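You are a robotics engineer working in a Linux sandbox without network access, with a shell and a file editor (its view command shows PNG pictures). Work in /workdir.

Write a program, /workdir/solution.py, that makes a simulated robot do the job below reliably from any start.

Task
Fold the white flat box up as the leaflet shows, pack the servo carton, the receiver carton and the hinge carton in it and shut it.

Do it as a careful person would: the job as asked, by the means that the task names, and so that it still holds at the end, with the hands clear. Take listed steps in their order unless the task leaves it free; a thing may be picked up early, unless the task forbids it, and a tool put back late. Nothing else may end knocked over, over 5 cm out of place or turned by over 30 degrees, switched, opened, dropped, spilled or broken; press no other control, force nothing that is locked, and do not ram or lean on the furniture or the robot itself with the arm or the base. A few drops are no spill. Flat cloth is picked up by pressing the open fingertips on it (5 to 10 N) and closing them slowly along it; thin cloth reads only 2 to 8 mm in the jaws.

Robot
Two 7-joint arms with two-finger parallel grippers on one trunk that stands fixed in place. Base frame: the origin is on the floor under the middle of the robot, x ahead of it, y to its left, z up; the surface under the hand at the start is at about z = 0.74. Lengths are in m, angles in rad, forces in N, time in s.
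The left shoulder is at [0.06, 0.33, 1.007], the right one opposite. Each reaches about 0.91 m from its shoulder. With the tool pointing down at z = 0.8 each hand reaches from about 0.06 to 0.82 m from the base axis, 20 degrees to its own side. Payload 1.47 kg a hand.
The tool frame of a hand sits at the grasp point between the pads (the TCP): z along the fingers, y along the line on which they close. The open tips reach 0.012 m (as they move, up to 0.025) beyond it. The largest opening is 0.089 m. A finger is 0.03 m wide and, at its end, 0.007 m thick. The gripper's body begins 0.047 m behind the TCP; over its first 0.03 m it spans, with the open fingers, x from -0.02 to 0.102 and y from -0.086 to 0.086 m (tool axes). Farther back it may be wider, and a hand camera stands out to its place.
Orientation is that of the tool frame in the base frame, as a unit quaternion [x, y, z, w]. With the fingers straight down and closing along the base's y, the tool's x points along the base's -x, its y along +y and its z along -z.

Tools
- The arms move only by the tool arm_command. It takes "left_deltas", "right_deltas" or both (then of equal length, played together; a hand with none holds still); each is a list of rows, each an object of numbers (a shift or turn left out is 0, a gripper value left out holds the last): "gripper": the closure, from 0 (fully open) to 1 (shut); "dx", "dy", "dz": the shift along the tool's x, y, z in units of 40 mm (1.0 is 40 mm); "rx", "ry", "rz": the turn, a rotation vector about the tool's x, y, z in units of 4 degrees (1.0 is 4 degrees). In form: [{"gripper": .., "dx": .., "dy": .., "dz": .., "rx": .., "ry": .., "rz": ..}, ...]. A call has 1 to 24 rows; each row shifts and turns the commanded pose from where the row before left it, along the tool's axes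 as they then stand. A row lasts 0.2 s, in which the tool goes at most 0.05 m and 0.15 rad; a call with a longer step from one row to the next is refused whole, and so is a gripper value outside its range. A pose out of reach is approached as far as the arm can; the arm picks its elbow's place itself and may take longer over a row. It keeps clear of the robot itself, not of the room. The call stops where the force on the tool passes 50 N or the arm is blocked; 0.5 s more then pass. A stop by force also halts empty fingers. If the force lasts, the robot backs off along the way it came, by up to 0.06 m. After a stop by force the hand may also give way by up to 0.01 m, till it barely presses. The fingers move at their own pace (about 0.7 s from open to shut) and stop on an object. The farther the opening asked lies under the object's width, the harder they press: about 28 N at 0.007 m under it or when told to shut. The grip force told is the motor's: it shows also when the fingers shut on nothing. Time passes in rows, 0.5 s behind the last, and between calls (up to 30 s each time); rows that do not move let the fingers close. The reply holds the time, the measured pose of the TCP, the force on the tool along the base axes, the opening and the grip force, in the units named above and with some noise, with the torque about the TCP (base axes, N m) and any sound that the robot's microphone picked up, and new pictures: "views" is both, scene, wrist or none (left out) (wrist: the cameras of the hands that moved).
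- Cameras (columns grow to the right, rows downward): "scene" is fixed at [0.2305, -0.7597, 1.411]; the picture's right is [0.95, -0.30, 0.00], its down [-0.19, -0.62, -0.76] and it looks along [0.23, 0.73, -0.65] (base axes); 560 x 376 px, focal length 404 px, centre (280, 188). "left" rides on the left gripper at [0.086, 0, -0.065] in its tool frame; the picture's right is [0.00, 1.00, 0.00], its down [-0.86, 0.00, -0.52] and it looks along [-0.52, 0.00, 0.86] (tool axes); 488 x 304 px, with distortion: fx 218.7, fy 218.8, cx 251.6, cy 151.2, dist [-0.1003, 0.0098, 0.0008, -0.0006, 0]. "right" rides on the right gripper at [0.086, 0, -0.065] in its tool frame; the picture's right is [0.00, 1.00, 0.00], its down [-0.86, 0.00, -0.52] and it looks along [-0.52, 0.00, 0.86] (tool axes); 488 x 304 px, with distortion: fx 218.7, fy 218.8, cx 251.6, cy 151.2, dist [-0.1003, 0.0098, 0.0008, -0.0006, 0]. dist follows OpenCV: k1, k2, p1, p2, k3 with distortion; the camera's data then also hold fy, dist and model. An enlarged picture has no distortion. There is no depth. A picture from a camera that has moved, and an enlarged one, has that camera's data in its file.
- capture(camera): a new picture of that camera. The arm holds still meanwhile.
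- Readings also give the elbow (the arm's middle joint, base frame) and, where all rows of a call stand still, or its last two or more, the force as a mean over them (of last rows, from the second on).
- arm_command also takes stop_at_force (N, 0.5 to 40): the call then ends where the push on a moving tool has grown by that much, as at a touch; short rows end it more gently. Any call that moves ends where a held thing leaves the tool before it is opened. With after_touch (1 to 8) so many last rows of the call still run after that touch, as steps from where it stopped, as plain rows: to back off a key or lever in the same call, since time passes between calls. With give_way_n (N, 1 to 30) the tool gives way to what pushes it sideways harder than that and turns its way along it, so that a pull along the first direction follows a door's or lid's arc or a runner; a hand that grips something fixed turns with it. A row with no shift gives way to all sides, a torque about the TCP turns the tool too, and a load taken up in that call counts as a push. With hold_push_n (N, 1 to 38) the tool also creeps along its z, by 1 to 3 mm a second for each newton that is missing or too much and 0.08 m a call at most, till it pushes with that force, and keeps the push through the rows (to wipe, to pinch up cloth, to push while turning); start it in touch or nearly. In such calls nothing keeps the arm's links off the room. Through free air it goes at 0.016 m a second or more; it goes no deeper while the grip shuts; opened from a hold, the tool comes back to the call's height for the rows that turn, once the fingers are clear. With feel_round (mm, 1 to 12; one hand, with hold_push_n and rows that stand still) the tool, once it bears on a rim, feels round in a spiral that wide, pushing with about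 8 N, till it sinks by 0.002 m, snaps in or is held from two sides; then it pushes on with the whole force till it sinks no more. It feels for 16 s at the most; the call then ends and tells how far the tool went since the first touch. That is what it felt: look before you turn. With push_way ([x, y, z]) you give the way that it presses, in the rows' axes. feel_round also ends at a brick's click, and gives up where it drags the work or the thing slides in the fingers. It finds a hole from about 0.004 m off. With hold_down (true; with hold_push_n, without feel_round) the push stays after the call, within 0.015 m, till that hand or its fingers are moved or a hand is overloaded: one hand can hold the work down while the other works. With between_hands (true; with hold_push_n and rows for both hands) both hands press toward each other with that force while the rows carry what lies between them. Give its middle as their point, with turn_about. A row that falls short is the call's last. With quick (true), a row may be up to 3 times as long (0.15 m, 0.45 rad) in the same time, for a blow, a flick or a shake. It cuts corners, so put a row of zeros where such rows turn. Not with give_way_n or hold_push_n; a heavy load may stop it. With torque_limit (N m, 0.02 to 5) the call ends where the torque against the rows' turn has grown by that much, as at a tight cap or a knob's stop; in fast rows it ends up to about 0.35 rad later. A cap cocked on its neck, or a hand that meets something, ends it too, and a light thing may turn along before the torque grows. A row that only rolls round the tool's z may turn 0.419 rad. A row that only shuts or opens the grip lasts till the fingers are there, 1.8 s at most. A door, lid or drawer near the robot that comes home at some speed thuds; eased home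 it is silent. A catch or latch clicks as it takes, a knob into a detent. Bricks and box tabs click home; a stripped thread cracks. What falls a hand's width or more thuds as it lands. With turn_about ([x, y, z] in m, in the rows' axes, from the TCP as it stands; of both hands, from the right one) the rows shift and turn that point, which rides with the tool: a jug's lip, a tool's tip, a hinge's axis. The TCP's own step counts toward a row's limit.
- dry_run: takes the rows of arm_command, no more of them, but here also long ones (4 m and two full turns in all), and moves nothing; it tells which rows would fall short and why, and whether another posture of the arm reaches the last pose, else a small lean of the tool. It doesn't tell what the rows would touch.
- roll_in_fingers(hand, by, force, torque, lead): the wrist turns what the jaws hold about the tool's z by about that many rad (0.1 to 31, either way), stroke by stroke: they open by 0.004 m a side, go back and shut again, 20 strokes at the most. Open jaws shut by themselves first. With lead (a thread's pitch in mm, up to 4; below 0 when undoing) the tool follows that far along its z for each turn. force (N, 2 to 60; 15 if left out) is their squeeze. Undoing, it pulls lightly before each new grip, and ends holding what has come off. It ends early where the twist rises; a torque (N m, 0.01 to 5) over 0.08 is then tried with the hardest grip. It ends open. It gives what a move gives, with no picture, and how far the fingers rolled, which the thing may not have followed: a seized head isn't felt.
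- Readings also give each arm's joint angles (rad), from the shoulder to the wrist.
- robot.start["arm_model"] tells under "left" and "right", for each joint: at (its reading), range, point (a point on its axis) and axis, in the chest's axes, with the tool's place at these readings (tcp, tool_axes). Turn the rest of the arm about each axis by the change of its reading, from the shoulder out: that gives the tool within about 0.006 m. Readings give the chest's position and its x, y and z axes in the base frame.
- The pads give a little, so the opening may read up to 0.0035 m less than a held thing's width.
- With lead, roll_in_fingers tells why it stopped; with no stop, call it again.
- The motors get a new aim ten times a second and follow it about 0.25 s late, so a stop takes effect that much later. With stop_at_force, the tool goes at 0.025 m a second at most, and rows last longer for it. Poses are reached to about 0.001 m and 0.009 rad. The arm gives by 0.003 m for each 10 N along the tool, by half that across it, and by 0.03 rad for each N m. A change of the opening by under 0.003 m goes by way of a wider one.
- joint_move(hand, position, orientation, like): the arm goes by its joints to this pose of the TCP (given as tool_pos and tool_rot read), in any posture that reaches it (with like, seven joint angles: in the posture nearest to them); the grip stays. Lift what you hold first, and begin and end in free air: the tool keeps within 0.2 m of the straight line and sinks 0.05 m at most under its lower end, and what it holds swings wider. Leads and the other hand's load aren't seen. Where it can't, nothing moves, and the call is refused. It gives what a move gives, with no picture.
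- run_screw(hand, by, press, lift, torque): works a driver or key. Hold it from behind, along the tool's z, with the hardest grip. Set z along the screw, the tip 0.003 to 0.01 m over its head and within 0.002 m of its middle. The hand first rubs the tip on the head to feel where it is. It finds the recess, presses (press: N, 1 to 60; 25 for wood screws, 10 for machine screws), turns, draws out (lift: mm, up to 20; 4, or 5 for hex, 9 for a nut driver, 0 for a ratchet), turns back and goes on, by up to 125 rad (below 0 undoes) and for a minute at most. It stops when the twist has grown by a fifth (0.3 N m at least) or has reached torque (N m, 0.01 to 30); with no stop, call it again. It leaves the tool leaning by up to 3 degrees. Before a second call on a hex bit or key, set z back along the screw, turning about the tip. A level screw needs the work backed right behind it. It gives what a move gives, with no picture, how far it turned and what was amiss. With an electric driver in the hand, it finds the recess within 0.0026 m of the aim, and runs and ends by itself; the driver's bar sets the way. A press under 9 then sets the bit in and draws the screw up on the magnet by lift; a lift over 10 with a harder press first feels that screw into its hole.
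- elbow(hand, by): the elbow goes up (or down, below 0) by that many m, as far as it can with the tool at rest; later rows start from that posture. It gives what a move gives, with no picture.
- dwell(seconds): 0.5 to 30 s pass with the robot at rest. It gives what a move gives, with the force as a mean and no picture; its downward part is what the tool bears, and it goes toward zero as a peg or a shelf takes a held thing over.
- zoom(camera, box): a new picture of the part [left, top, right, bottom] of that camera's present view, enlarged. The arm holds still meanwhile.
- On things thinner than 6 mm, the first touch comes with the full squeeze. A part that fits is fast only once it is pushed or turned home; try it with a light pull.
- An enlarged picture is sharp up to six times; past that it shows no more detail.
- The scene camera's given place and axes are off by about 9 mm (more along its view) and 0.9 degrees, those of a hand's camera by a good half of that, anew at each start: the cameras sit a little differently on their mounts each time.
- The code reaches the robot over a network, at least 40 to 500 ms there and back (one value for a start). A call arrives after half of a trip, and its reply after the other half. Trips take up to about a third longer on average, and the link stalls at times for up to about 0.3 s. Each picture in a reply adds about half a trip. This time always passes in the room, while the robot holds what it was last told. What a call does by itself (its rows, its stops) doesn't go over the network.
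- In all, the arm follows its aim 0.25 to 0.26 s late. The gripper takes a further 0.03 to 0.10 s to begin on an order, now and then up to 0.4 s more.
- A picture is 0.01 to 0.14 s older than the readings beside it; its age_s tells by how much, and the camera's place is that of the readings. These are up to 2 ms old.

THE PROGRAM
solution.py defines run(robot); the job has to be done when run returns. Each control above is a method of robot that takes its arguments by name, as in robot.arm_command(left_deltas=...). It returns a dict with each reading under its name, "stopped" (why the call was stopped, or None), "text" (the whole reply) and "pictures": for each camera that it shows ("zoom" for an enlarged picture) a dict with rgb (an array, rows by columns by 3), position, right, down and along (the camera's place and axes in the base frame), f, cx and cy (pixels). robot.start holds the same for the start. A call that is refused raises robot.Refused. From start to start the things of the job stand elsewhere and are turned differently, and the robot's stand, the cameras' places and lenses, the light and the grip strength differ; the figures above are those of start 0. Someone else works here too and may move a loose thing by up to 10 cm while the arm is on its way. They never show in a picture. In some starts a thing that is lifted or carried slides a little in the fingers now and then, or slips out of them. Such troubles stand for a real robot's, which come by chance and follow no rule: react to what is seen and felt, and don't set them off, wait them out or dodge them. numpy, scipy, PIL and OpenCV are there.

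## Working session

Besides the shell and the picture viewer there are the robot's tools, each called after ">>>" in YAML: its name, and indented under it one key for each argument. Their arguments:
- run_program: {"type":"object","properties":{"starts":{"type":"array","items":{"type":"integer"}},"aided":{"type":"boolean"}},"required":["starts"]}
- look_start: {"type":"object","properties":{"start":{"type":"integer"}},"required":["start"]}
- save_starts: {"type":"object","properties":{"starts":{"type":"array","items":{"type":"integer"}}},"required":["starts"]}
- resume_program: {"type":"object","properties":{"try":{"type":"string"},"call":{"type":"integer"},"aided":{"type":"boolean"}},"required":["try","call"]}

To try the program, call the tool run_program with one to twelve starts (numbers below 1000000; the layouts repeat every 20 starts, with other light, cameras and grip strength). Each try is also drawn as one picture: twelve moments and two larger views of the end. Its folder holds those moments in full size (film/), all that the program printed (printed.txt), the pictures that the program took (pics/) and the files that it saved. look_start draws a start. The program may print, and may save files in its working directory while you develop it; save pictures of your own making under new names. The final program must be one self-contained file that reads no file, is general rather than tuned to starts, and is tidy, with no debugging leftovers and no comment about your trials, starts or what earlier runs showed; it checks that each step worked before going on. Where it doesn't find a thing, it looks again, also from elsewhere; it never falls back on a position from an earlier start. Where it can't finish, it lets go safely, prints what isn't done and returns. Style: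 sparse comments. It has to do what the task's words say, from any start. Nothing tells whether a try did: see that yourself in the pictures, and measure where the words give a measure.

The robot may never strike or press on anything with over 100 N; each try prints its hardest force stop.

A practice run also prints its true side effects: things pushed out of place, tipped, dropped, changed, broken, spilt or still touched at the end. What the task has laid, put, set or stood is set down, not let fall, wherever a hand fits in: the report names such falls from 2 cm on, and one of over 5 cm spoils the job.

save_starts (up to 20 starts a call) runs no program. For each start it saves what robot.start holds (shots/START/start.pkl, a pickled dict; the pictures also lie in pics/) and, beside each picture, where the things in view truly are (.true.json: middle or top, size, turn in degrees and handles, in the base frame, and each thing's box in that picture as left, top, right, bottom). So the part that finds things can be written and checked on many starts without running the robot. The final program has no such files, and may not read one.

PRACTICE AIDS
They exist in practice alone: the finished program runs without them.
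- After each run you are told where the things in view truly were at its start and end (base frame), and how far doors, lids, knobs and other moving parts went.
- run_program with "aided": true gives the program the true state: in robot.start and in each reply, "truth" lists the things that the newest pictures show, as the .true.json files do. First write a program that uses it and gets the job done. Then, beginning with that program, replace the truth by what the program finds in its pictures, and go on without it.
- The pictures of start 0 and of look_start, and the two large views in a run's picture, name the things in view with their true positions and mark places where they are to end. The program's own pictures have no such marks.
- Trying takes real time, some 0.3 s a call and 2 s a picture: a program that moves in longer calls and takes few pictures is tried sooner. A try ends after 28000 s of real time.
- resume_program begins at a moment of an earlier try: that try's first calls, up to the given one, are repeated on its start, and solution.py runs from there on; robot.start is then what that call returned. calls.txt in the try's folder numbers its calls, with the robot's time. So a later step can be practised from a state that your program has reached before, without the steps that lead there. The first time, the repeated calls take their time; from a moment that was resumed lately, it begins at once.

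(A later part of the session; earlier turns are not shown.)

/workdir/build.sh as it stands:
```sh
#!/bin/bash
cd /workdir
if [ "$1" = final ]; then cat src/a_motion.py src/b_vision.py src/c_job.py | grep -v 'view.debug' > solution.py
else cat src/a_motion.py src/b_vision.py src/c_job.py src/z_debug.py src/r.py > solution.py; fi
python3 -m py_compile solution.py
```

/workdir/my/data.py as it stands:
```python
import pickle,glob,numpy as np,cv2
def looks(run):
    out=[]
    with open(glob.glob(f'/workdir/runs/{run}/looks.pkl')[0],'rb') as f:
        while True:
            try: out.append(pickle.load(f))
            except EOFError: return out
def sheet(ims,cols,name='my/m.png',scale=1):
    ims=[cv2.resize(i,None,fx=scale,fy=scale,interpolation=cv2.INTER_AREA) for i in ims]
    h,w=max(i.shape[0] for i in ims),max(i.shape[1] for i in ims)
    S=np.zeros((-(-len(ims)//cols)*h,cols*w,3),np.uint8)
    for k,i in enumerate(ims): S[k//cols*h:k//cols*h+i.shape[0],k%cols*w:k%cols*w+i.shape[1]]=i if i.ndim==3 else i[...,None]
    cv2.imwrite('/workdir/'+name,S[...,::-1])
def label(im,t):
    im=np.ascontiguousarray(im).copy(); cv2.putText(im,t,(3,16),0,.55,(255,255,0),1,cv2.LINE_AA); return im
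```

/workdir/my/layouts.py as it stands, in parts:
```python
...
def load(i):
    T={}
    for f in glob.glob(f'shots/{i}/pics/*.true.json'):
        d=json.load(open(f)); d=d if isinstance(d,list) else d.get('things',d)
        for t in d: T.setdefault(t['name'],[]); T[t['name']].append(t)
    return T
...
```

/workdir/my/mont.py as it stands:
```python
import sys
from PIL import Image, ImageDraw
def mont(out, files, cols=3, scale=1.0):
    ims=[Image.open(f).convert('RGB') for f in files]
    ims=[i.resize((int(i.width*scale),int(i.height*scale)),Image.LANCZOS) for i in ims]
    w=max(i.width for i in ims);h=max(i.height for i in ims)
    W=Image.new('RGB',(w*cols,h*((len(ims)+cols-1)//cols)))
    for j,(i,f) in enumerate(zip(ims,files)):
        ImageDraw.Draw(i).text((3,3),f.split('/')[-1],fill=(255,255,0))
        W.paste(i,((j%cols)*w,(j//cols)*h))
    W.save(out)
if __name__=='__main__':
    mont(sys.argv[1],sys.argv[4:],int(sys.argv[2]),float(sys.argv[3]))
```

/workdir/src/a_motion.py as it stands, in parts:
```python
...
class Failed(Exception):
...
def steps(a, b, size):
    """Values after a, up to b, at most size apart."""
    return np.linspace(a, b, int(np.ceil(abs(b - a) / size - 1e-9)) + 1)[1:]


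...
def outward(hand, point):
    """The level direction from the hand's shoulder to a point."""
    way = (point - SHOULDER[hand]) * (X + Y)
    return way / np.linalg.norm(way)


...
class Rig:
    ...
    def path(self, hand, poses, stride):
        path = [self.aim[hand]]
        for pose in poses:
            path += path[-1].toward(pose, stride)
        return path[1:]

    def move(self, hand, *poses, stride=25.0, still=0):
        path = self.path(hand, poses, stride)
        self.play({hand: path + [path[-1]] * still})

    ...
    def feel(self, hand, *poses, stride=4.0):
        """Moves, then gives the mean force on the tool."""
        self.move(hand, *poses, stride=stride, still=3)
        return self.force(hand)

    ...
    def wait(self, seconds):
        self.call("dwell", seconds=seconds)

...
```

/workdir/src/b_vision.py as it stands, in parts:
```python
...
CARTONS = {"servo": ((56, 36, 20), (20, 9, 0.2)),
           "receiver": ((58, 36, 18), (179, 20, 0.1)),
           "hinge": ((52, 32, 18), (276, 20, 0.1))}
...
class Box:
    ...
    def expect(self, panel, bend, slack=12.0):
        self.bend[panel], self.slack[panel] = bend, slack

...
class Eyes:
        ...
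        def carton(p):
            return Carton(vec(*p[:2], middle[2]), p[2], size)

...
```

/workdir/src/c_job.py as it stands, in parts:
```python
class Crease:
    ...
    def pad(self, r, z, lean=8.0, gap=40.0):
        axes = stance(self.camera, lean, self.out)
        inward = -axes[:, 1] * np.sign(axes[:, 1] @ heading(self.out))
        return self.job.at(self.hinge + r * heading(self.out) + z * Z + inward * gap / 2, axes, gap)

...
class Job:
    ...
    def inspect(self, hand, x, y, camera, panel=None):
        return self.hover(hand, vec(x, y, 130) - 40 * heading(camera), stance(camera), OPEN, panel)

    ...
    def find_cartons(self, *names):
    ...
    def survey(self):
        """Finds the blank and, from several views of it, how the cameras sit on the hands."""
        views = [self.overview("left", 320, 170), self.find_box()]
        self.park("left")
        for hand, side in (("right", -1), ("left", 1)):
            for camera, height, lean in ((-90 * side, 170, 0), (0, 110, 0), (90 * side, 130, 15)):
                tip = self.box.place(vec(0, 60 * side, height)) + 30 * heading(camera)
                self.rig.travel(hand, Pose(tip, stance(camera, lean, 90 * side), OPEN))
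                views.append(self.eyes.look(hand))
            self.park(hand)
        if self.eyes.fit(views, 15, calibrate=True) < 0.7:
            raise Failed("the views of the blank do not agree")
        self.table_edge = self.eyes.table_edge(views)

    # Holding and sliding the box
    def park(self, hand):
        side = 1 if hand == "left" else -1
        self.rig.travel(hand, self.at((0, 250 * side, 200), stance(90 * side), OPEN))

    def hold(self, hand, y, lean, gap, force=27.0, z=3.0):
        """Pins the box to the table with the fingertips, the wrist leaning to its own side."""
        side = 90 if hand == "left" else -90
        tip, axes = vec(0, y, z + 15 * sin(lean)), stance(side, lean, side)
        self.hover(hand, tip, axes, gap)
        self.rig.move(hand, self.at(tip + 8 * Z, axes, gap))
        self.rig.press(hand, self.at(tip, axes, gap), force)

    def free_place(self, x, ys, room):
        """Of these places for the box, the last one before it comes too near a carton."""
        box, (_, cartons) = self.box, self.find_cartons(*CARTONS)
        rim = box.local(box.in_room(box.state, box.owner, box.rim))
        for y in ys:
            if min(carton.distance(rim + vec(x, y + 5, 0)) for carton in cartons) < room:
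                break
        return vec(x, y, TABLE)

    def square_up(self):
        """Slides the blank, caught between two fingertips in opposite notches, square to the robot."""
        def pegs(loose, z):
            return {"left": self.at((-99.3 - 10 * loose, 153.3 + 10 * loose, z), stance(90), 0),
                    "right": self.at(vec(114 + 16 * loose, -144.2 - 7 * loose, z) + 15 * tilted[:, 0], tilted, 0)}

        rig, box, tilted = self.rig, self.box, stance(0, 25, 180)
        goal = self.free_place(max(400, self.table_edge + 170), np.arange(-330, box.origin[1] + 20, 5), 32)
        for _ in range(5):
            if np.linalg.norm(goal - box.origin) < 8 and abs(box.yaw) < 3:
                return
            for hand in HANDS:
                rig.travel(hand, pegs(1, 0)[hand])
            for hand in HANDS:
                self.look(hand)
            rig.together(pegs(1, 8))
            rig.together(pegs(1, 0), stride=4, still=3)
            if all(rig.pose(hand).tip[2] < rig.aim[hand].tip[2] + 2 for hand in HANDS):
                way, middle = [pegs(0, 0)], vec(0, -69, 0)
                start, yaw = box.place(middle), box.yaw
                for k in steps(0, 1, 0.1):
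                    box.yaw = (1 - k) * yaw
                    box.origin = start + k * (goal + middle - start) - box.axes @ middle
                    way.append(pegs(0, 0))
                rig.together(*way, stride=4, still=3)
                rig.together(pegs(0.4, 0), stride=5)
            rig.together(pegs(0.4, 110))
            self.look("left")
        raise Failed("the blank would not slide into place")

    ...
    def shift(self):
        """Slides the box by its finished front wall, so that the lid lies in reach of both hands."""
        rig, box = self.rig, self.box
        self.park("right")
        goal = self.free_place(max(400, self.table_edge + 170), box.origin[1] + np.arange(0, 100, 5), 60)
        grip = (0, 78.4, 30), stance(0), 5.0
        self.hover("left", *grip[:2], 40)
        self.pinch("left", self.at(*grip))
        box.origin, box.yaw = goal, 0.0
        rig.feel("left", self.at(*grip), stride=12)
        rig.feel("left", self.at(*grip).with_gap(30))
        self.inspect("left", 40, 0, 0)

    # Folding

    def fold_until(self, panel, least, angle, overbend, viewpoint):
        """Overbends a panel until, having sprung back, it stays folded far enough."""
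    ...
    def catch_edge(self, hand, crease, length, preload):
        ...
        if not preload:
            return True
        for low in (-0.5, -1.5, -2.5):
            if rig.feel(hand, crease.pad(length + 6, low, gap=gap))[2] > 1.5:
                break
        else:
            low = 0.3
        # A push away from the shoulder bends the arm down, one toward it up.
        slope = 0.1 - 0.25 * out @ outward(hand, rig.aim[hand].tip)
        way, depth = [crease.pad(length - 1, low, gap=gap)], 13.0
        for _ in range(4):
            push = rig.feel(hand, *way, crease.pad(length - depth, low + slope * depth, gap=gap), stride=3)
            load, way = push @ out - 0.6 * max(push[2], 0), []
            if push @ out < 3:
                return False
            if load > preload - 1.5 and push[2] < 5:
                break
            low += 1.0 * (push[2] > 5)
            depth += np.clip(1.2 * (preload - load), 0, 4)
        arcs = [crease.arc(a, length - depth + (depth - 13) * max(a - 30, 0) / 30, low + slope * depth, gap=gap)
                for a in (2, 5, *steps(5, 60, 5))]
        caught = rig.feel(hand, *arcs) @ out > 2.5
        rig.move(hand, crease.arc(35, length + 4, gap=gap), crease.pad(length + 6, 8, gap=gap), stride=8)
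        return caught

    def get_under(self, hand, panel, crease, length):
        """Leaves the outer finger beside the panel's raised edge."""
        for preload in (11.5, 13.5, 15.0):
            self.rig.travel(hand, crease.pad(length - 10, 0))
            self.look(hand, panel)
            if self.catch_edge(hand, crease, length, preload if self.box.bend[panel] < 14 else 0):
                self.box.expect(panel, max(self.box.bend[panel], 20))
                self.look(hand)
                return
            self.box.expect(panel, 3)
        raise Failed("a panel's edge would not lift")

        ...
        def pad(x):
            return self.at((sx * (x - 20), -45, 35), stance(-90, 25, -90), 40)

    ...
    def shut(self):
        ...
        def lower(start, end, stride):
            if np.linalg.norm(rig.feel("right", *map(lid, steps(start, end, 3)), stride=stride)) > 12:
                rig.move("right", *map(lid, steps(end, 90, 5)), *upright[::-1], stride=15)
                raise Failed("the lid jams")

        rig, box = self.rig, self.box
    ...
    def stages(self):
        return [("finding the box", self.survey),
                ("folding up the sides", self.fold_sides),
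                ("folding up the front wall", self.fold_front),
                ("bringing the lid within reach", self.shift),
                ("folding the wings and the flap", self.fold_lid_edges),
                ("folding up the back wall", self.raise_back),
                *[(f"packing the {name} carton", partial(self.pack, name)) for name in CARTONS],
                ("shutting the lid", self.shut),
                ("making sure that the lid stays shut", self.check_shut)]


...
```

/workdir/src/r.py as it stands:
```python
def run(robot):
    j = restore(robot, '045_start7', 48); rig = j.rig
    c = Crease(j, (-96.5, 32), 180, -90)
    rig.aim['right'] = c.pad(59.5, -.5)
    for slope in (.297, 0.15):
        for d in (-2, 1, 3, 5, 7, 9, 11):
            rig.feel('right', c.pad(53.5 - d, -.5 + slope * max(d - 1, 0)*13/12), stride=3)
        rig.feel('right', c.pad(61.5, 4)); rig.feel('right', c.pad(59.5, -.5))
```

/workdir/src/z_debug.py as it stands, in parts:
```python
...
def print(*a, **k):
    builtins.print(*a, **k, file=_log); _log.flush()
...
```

```bash
cd /workdir
cat my/layouts.py | head -40; python3 - <<'E'
import json,glob
for s in range(20):
    T={}
    for f in glob.glob(f'/workdir/shots/{s}/pics/*.true.json'):
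        d=json.load(open(f)); d=d if isinstance(d,list) else d.get('things',d)
        for t in d: T[t['name']]=t
    b=T['white flat box']; a=T.get('aileron servo')
    print(s, b['centre'][:2], b['yaw']%360-180, 'edge', a and round(a['centre'][0]-.127,3), [ (n[:3],T[n]['centre'][:2]) for n in T if 'carton' in n or 'leaf' in n])
E
```

```text
import json,glob,numpy as np,cv2
half=[(75,-331.5),(87,-287.5),(92.6,-287.4),(92.6,-280),(137.5,-262),(137.5,-189),(119.5,-158),(101,-142.5),(92.6,-141),(99,-137.5),(137.5,-137.5),(148,-118),(150,-78),(150,78),(148,118),(137.5,137.5),(97,137),(93,141),(90.5,191)]
out=np.array(half+[(-x,y) for x,y in half[::-1]])/1000
def load(i):
    T={}
    for f in glob.glob(f'shots/{i}/pics/*.true.json'):
        d=json.load(open(f)); d=d if isinstance(d,list) else d.get('things',d)
        for t in d: T.setdefault(t['name'],[]); T[t['name']].append(t)
    return T
if __name__=='__main__':
    ims=[]
    for i in range(20):
        T=load(i); im=np.full((250,330,3),255,np.uint8)
        P=lambda p:(int((0.5-p[1])*260),int((0.95-p[0])*260))
        def poly(pts,c,yaw,col):
            a=np.radians(yaw); Rm=np.array([[np.cos(a),-np.sin(a)],[np.sin(a),np.cos(a)]])
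            cv2.polylines(im,[np.array([P(p) for p in pts@Rm.T+c[:2]])],True,col,1)
        b=T['white flat box'][0]; poly(out,np.array(b['centre']),b['yaw']-180,(0,0,0))
        for n,ts in T.items():
            if n.startswith('white'): continue
            for t in ts:
                if 'centre' in t and 'size' in t: poly(np.array([(1,1),(1,-1),(-1,-1),(-1,1)])*np.array(t['size'][:2])/2,np.array(t['centre']),t['yaw'],(0,0,255) if 'carton' in n else (200,100,0))
        if 'aileron servo' in T:
            s=T['aileron servo'][0]['centre']; ex,ey=s[0]-.127,s[1]-.75
            cv2.polylines(im,[np.array([P((ex,.5)),P((ex,ey)),P((.95,ey))])],False,(0,150,0),1)
        for y in(.33,-.33): cv2.circle(im,P((.06,y)),4,(0,0,0),-1); cv2.circle(im,P((.06,y)),int(.25*260),(180,180,180),1); cv2.circle(im,P((.06,y)),int(.70*260),(180,180,180),1)
        cv2.putText(im,str(i),(3,15),0,.5,(0,0,0)); ims.append(im)
    cv2.imwrite('my/m.png',np.vstack([np.hstack(ims[k:k+5]) for k in range(0,20,5)]))
0 [0.497, -0.105] -28.0 edge 0.3 [('ser', [0.453, 0.152]), ('rec', [0.371, 0.115]), ('hin', [0.682, 0.14])]
1 [0.453, -0.118] 11.0 edge 0.2 [('ser', [0.355, 0.217]), ('rec', [0.438, 0.151]), ('hin', [0.605, 0.135])]
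2 [0.478, -0.15] -20.0 edge 0.25 [('ser', [0.341, 0.116]), ('rec', [0.424, 0.104]), ('hin', [0.639, 0.084])]
3 [0.496, -0.049] -2.0 edge 0.3 [('ser', [0.454, 0.197]), ('rec', [0.362, 0.263]), ('hin', [0.672, 0.241])]
4 [0.414, -0.258] 6.0 edge 0.2 [('ser', [0.335, 0.062]), ('rec', [0.434, 0.014]), ('hin', [0.27, -0.056])]
5 [0.423, -0.155] -15.0 edge None [('ser', [0.372, 0.136]), ('rec', [0.544, 0.089]), ('hin', [0.631, 0.072])]
6 [0.538, -0.071] -11.0 edge 0.3 [('ser', [0.478, 0.229]), ('rec', [0.644, 0.171]), ('hin', [0.42, 0.142])]
7 [0.484, -0.166] -20.0 edge 0.25 [('ser', [0.342, 0.062]), ('rec', [0.549, 0.117]), ('hin', [0.647, 0.102])]
8 [0.4, -0.097] -11.0 edge None [('ser', [0.497, 0.142]), ('rec', [0.613, 0.105]), ('hin', [0.256, 0.183]), ('lea', [0.74, -0.157])]
9 [0.432, -0.158] 30.0 edge 0.25 [('ser', [0.335, 0.08]), ('rec', [0.399, 0.168]), ('hin', [0.51, 0.077])]
10 [0.423, -0.061] 28.0 edge 0.25 [('ser', [0.395, 0.261]), ('rec', [0.489, 0.232]), ('hin', [0.579, 0.172])]
11 [0.389, -0.158] 10.0 edge 0.2 [('ser', [0.594, 0.067]), ('rec', [0.305, 0.127]), ('hin', [0.422, 0.102])]
12 [0.348, -0.135] -7.0 edge 0.2 [('ser', [0.621, 0.173]), ('rec', [0.363, 0.137]), ('hin', [0.533, 0.121]), ('lea', [0.693, -0.221])]
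13 [0.466, -0.099] -9.0 edge None [('ser', [0.339, 0.116]), ('rec', [0.498, 0.177]), ('hin', [0.661, 0.107])]
14 [0.436, -0.135] -8.0 edge 0.2 [('ser', [0.559, 0.154]), ('rec', [0.444, 0.138]), ('hin', [0.341, 0.134])]
15 [0.386, -0.151] -10.0 edge 0.2 [('ser', [0.265, 0.177]), ('rec', [0.438, 0.109]), ('hin', [0.567, 0.026])]
16 [0.477, -0.026] -5.0 edge 0.25 [('ser', [0.322, 0.179]), ('rec', [0.459, 0.244]), ('hin', [0.577, 0.226])]
17 [0.454, -0.155] -24.0 edge 0.25 [('ser', [0.335, 0.074]), ('rec', [0.412, 0.108]), ('hin', [0.659, 0.075])]
18 [0.412, -0.152] -21.0 edge 0.25 [('ser', [0.433, 0.131]), ('rec', [0.523, 0.142]), ('hin', [0.608, 0.035])]
19 [0.415, -0.094] -22.0 edge 0.25 [('ser', [0.328, 0.149]), ('rec', [0.536, 0.18]), ('hin', [0.428, 0.206])]
```

```bash
cd /workdir && python3 - <<'E'
import sys,glob; sys.path.insert(0,'my')
from data import *
for r in sorted(glob.glob('runs/0[34]*/looks.pkl')):
    r=r.split('/')[1]
    for l in looks(r):
        t=[t for t in l['reply'].get('truth',[]) if 'leaf' in t['name']]
        if t: print(r,t[0]); break
import json
for s in range(40):
    for f in glob.glob(f'/workdir/shots/{s}/pics/*.true.json'):
        d=json.load(open(f)); d=d if isinstance(d,list) else d.get('things',d)
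        for t in d:
            if 'leaf' in t['name']: print(s,t)
E
python3 my/mont.py my/m.png 5 0.7 $(for s in $(seq 0 19); do echo shots/$s/pics/000_scene.png; done)
```

```text
037_start4 {'name': 'leaflet', 'centre': [0.695, -0.225, 0.873], 'size': [0.42, 0.193, 0.265], 'yaw': -89.0, 'tilt': 0, 'foot_top_z': [0.74, 1.005]}
041_start0 {'name': 'leaflet', 'centre': [0.799, -0.15, 0.873], 'size': [0.42, 0.193, 0.265], 'yaw': -91.0, 'tilt': 0, 'foot_top_z': [0.74, 1.005]}
041_start12 {'name': 'leaflet', 'centre': [0.693, -0.221, 0.873], 'size': [0.42, 0.193, 0.265], 'yaw': -91.0, 'tilt': 0, 'foot_top_z': [0.74, 1.005]}
041_start6 {'name': 'leaflet', 'centre': [0.793, -0.154, 0.873], 'size': [0.42, 0.193, 0.265], 'yaw': -93.0, 'tilt': 0, 'foot_top_z': [0.74, 1.005]}
041_start9 {'name': 'leaflet', 'centre': [0.779, -0.233, 0.873], 'size': [0.42, 0.193, 0.265], 'yaw': -92.0, 'tilt': 0, 'foot_top_z': [0.74, 1.005]}
044_start1 {'name': 'leaflet', 'centre': [0.724, -0.17, 0.873], 'size': [0.42, 0.193, 0.265], 'yaw': -85.0, 'tilt': 0, 'foot_top_z': [0.74, 1.005]}
044_start2 {'name': 'leaflet', 'centre': [0.818, -0.125, 0.873], 'size': [0.42, 0.193, 0.265], 'yaw': -91.0, 'tilt': 0, 'foot_top_z': [0.74, 1.005]}
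045_start10 {'name': 'leaflet', 'centre': [0.773, -0.015, 0.873], 'size': [0.42, 0.193, 0.265], 'yaw': -93.0, 'tilt': 0, 'foot_top_z': [0.74, 1.005]}
045_start5 {'name': 'leaflet', 'centre': [0.82, -0.123, 0.873], 'size': [0.42, 0.193, 0.265], 'yaw': -90.0, 'tilt': 0, 'foot_top_z': [0.74, 1.005]}
045_start7 {'name': 'leaflet', 'centre': [0.79, -0.181, 0.873], 'size': [0.42, 0.193, 0.265], 'yaw': -91.0, 'tilt': 0, 'foot_top_z': [0.74, 1.005]}
045_start8 {'name': 'leaflet', 'centre': [0.74, -0.157, 0.873], 'size': [0.42, 0.193, 0.265], 'yaw': -88.0, 'tilt': 0, 'foot_top_z': [0.74, 1.005]}
8 {'name': 'leaflet', 'centre': [0.74, -0.157, 0.873], 'size': [0.42, 0.193, 0.265], 'yaw': -88.0, 'tilt': 0, 'foot_top_z': [0.74, 1.005], 'box': [138, 4, 334, 185]}
8 {'name': 'leaflet', 'centre': [0.74, -0.157, 0.873], 'size': [0.42, 0.193, 0.265], 'yaw': -88.0, 'tilt': 0, 'foot_top_z': [0.74, 1.005], 'box': [103, 145, 448, 327]}
8 {'name': 'leaflet', 'centre': [0.74, -0.157, 0.873], 'size': [0.42, 0.193, 0.265], 'yaw': -88.0, 'tilt': 0, 'foot_top_z': [0.74, 1.005], 'box': [-13, 177, 148, 332]}
12 {'name': 'leaflet', 'centre': [0.693, -0.221, 0.873], 'size': [0.42, 0.193, 0.265], 'yaw': -91.0, 'tilt': 0, 'foot_top_z': [0.74, 1.005], 'box': [111, 18, 303, 209]}
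12 {'name': 'leaflet', 'centre': [0.693, -0.221, 0.873], 'size': [0.42, 0.193, 0.265], 'yaw': -91.0, 'tilt': 0, 'foot_top_z': [0.74, 1.005], 'box': [1, 130, 382, 330]}
12 {'name': 'leaflet', 'centre': [0.693, -0.221, 0.873], 'size': [0.42, 0.193, 0.265], 'yaw': -91.0, 'tilt': 0, 'foot_top_z': [0.74, 1.005], 'box': [-13, 171, 160, 333]}
32 {'name': 'leaflet', 'centre': [0.693, -0.221, 0.873], 'size': [0.42, 0.193, 0.265], 'yaw': -91.0, 'tilt': 0, 'foot_top_z': [0.74, 1.005], 'box': [106, 0, 323, 173]}
32 {'name': 'leaflet', 'centre': [0.693, -0.221, 0.873], 'size': [0.42, 0.193, 0.265], 'yaw': -91.0, 'tilt': 0, 'foot_top_z': [0.74, 1.005], 'box': [73, 157, 339, 313]}
32 {'name': 'leaflet', 'centre': [0.693, -0.221, 0.873], 'size': [0.42, 0.193, 0.265], 'yaw': -91.0, 'tilt': 0, 'foot_top_z': [0.74, 1.005], 'box': [-13, 165, 163, 325]}
35 {'name': 'leaflet', 'centre': [0.731, -0.191, 0.873], 'size': [0.42, 0.193, 0.265], 'yaw': -91.0, 'tilt': 0, 'foot_top_z': [0.74, 1.005], 'box': [146, 0, 308, 135]}
35 {'name': 'leaflet', 'centre': [0.731, -0.191, 0.873], 'size': [0.42, 0.193, 0.265], 'yaw': -91.0, 'tilt': 0, 'foot_top_z': [0.74, 1.005], 'box': [181, 141, 514, 335]}
35 {'name': 'leaflet', 'centre': [0.731, -0.191, 0.873], 'size': [0.42, 0.193, 0.265], 'yaw': -91.0, 'tilt': 0, 'foot_top_z': [0.74, 1.005], 'box': [-13, 176, 194, 335]}
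38 {'name': 'leaflet', 'centre': [0.794, -0.137, 0.873], 'size': [0.42, 0.193, 0.265], 'yaw': -93.0, 'tilt': 0, 'foot_top_z': [0.74, 1.005], 'box': [102, 0, 290, 88]}
38 {'name': 'leaflet', 'centre': [0.794, -0.137, 0.873], 'size': [0.42, 0.193, 0.265], 'yaw': -93.0, 'tilt': 0, 'foot_top_z': [0.74, 1.005], 'box': [181, 153, 503, 335]}
38 {'name': 'leaflet', 'centre': [0.794, -0.137, 0.873], 'size': [0.42, 0.193, 0.265], 'yaw': -93.0, 'tilt': 0, 'foot_top_z': [0.74, 1.005], 'box': [10, 182, 234, 336]}
```

View /workdir/my/m.png

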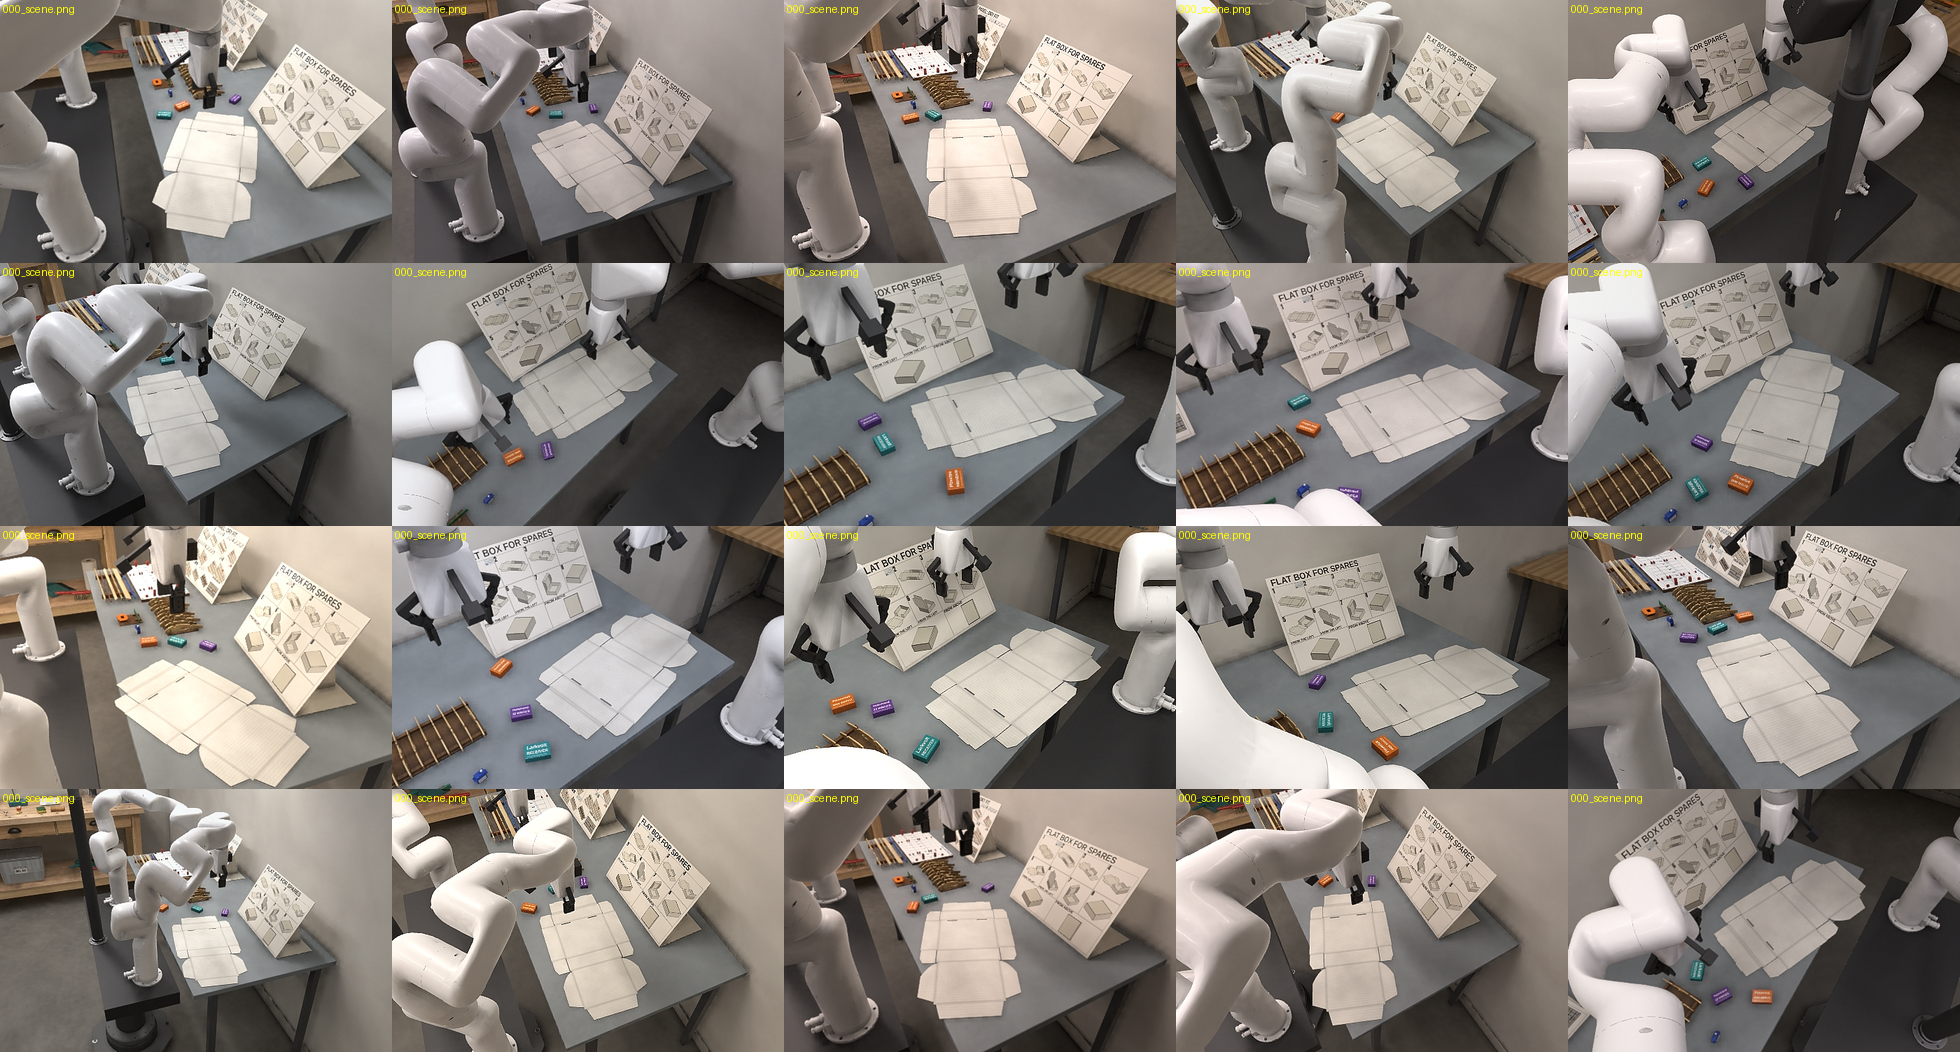

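```bash
cd /workdir && python3 - <<'E'
p='src/c_job.py'; s=open(p).read()
s=s.replace('''    def free_place(self, x, ys, room):
        """Of these places for the box, the last one before it comes too near a carton."""
        box, (_, cartons) = self.box, self.find_cartons(*CARTONS)
''','''    def free_place(self, ys, room):
        """Of these places for the box along the table, the last one before it comes too near a carton."""
        box, (_, cartons) = self.box, self.find_cartons(*CARTONS)
        x = max(400, self.table_edge + 186)
''')
s=s.replace("self.free_place(max(400, self.table_edge + 170), ","self.free_place(")
s=s.replace('''        slope = 0.1 - 0.25 * out @ outward(hand, rig.aim[hand].tip)
        way, depth = [crease.pad(length - 1, low, gap=gap)], 13.0
        for _ in range(4):
            push = rig.feel(hand, *way, crease.pad(length - depth, low + slope * depth, gap=gap), stride=3)
''','''        way, depth = [crease.pad(length - 1, low, gap=gap)], 13.0
        low += 1.3 - 3.2 * out @ outward(hand, rig.aim[hand].tip)
        for _ in range(4):
            push = rig.feel(hand, *way, crease.pad(length - depth, low, gap=gap), stride=3)
''')
s=s.replace("low += 1.0 * (push[2] > 5)","low += np.clip(0.3 * (push[2] - 1), 0, 1.2)")
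s=s.replace("/ 30, low + slope * depth, gap=gap)","/ 30, low, gap=gap)")
s=s.replace("(11.5, 13.5, 15.0)","(11.5, 12.5, 13.5)")
s=s.replace('''        self.park("right")

    def check_shut(self):
        rig, box = self.rig, self.box
        for _ in range(3):
            self.inspect("left", 0, 130, 90)
            self.inspect("left", 100, 0, 0, "lid")
            if box.bend["back"] + box.bend["lid"] > 176:
                return self.park("left")
            self.hold("left", 55, 10, 0, 8, z=60)
            rig.wait(4)
        raise Failed("the lid does not stay down")
''','''        self.park("left")
        self.check_shut()

    def check_shut(self):
        """Seen low from behind, only a lid that stands open shows beyond the front wall."""
        self.rig.wait(5)
        self.inspect("right", 0, -130, -90, "lid")
        self.park("right")
        if self.eyes.doubt["lid"] < 3 and self.box.bend["back"] + self.box.bend["lid"] < 175:
            raise Failed("the lid does not stay down")
''')
s=s.replace('''                ("shutting the lid", self.shut),
                ("making sure that the lid stays shut", self.check_shut)]''','''                ("shutting the lid", self.shut)]''')
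s=s.replace('''                rig.move("right", *map(lid, steps(end, 90, 5)), *upright[::-1], stride=15)
''','''                rig.move("right", *map(lid, steps(end, 90, 5)), *upright[::-1], stride=15)
                box.expect("lid", 0.6 * (76 - end))
''')
open(p,'w').write(s)
E
: > src/r.py; ./build.sh; grep -n "A push away" -B3 -A16 src/c_job.py
```

```text
194-                break
195-        else:
196-            low = 0.3
197:        # A push away from the shoulder bends the arm down, one toward it up.
198-        way, depth = [crease.pad(length - 1, low, gap=gap)], 13.0
199-        low += 1.3 - 3.2 * out @ outward(hand, rig.aim[hand].tip)
200-        for _ in range(4):
201-            push = rig.feel(hand, *way, crease.pad(length - depth, low, gap=gap), stride=3)
202-            load, way = push @ out - 0.6 * max(push[2], 0), []
203-            if push @ out < 3:
204-                return False
205-            if load > preload - 1.5 and push[2] < 5:
206-                break
207-            low += np.clip(0.3 * (push[2] - 1), 0, 1.2)
208-            depth += np.clip(1.2 * (preload - load), 0, 4)
209-        arcs = [crease.arc(a, length - depth + (depth - 13) * max(a - 30, 0) / 30, low, gap=gap)
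210-                for a in (2, 5, *steps(5, 60, 5))]
211-        caught = rig.feel(hand, *arcs) @ out > 2.5
212-        rig.move(hand, crease.arc(35, length + 4, gap=gap), crease.pad(length + 6, 8, gap=gap), stride=8)
213-        return caught
```

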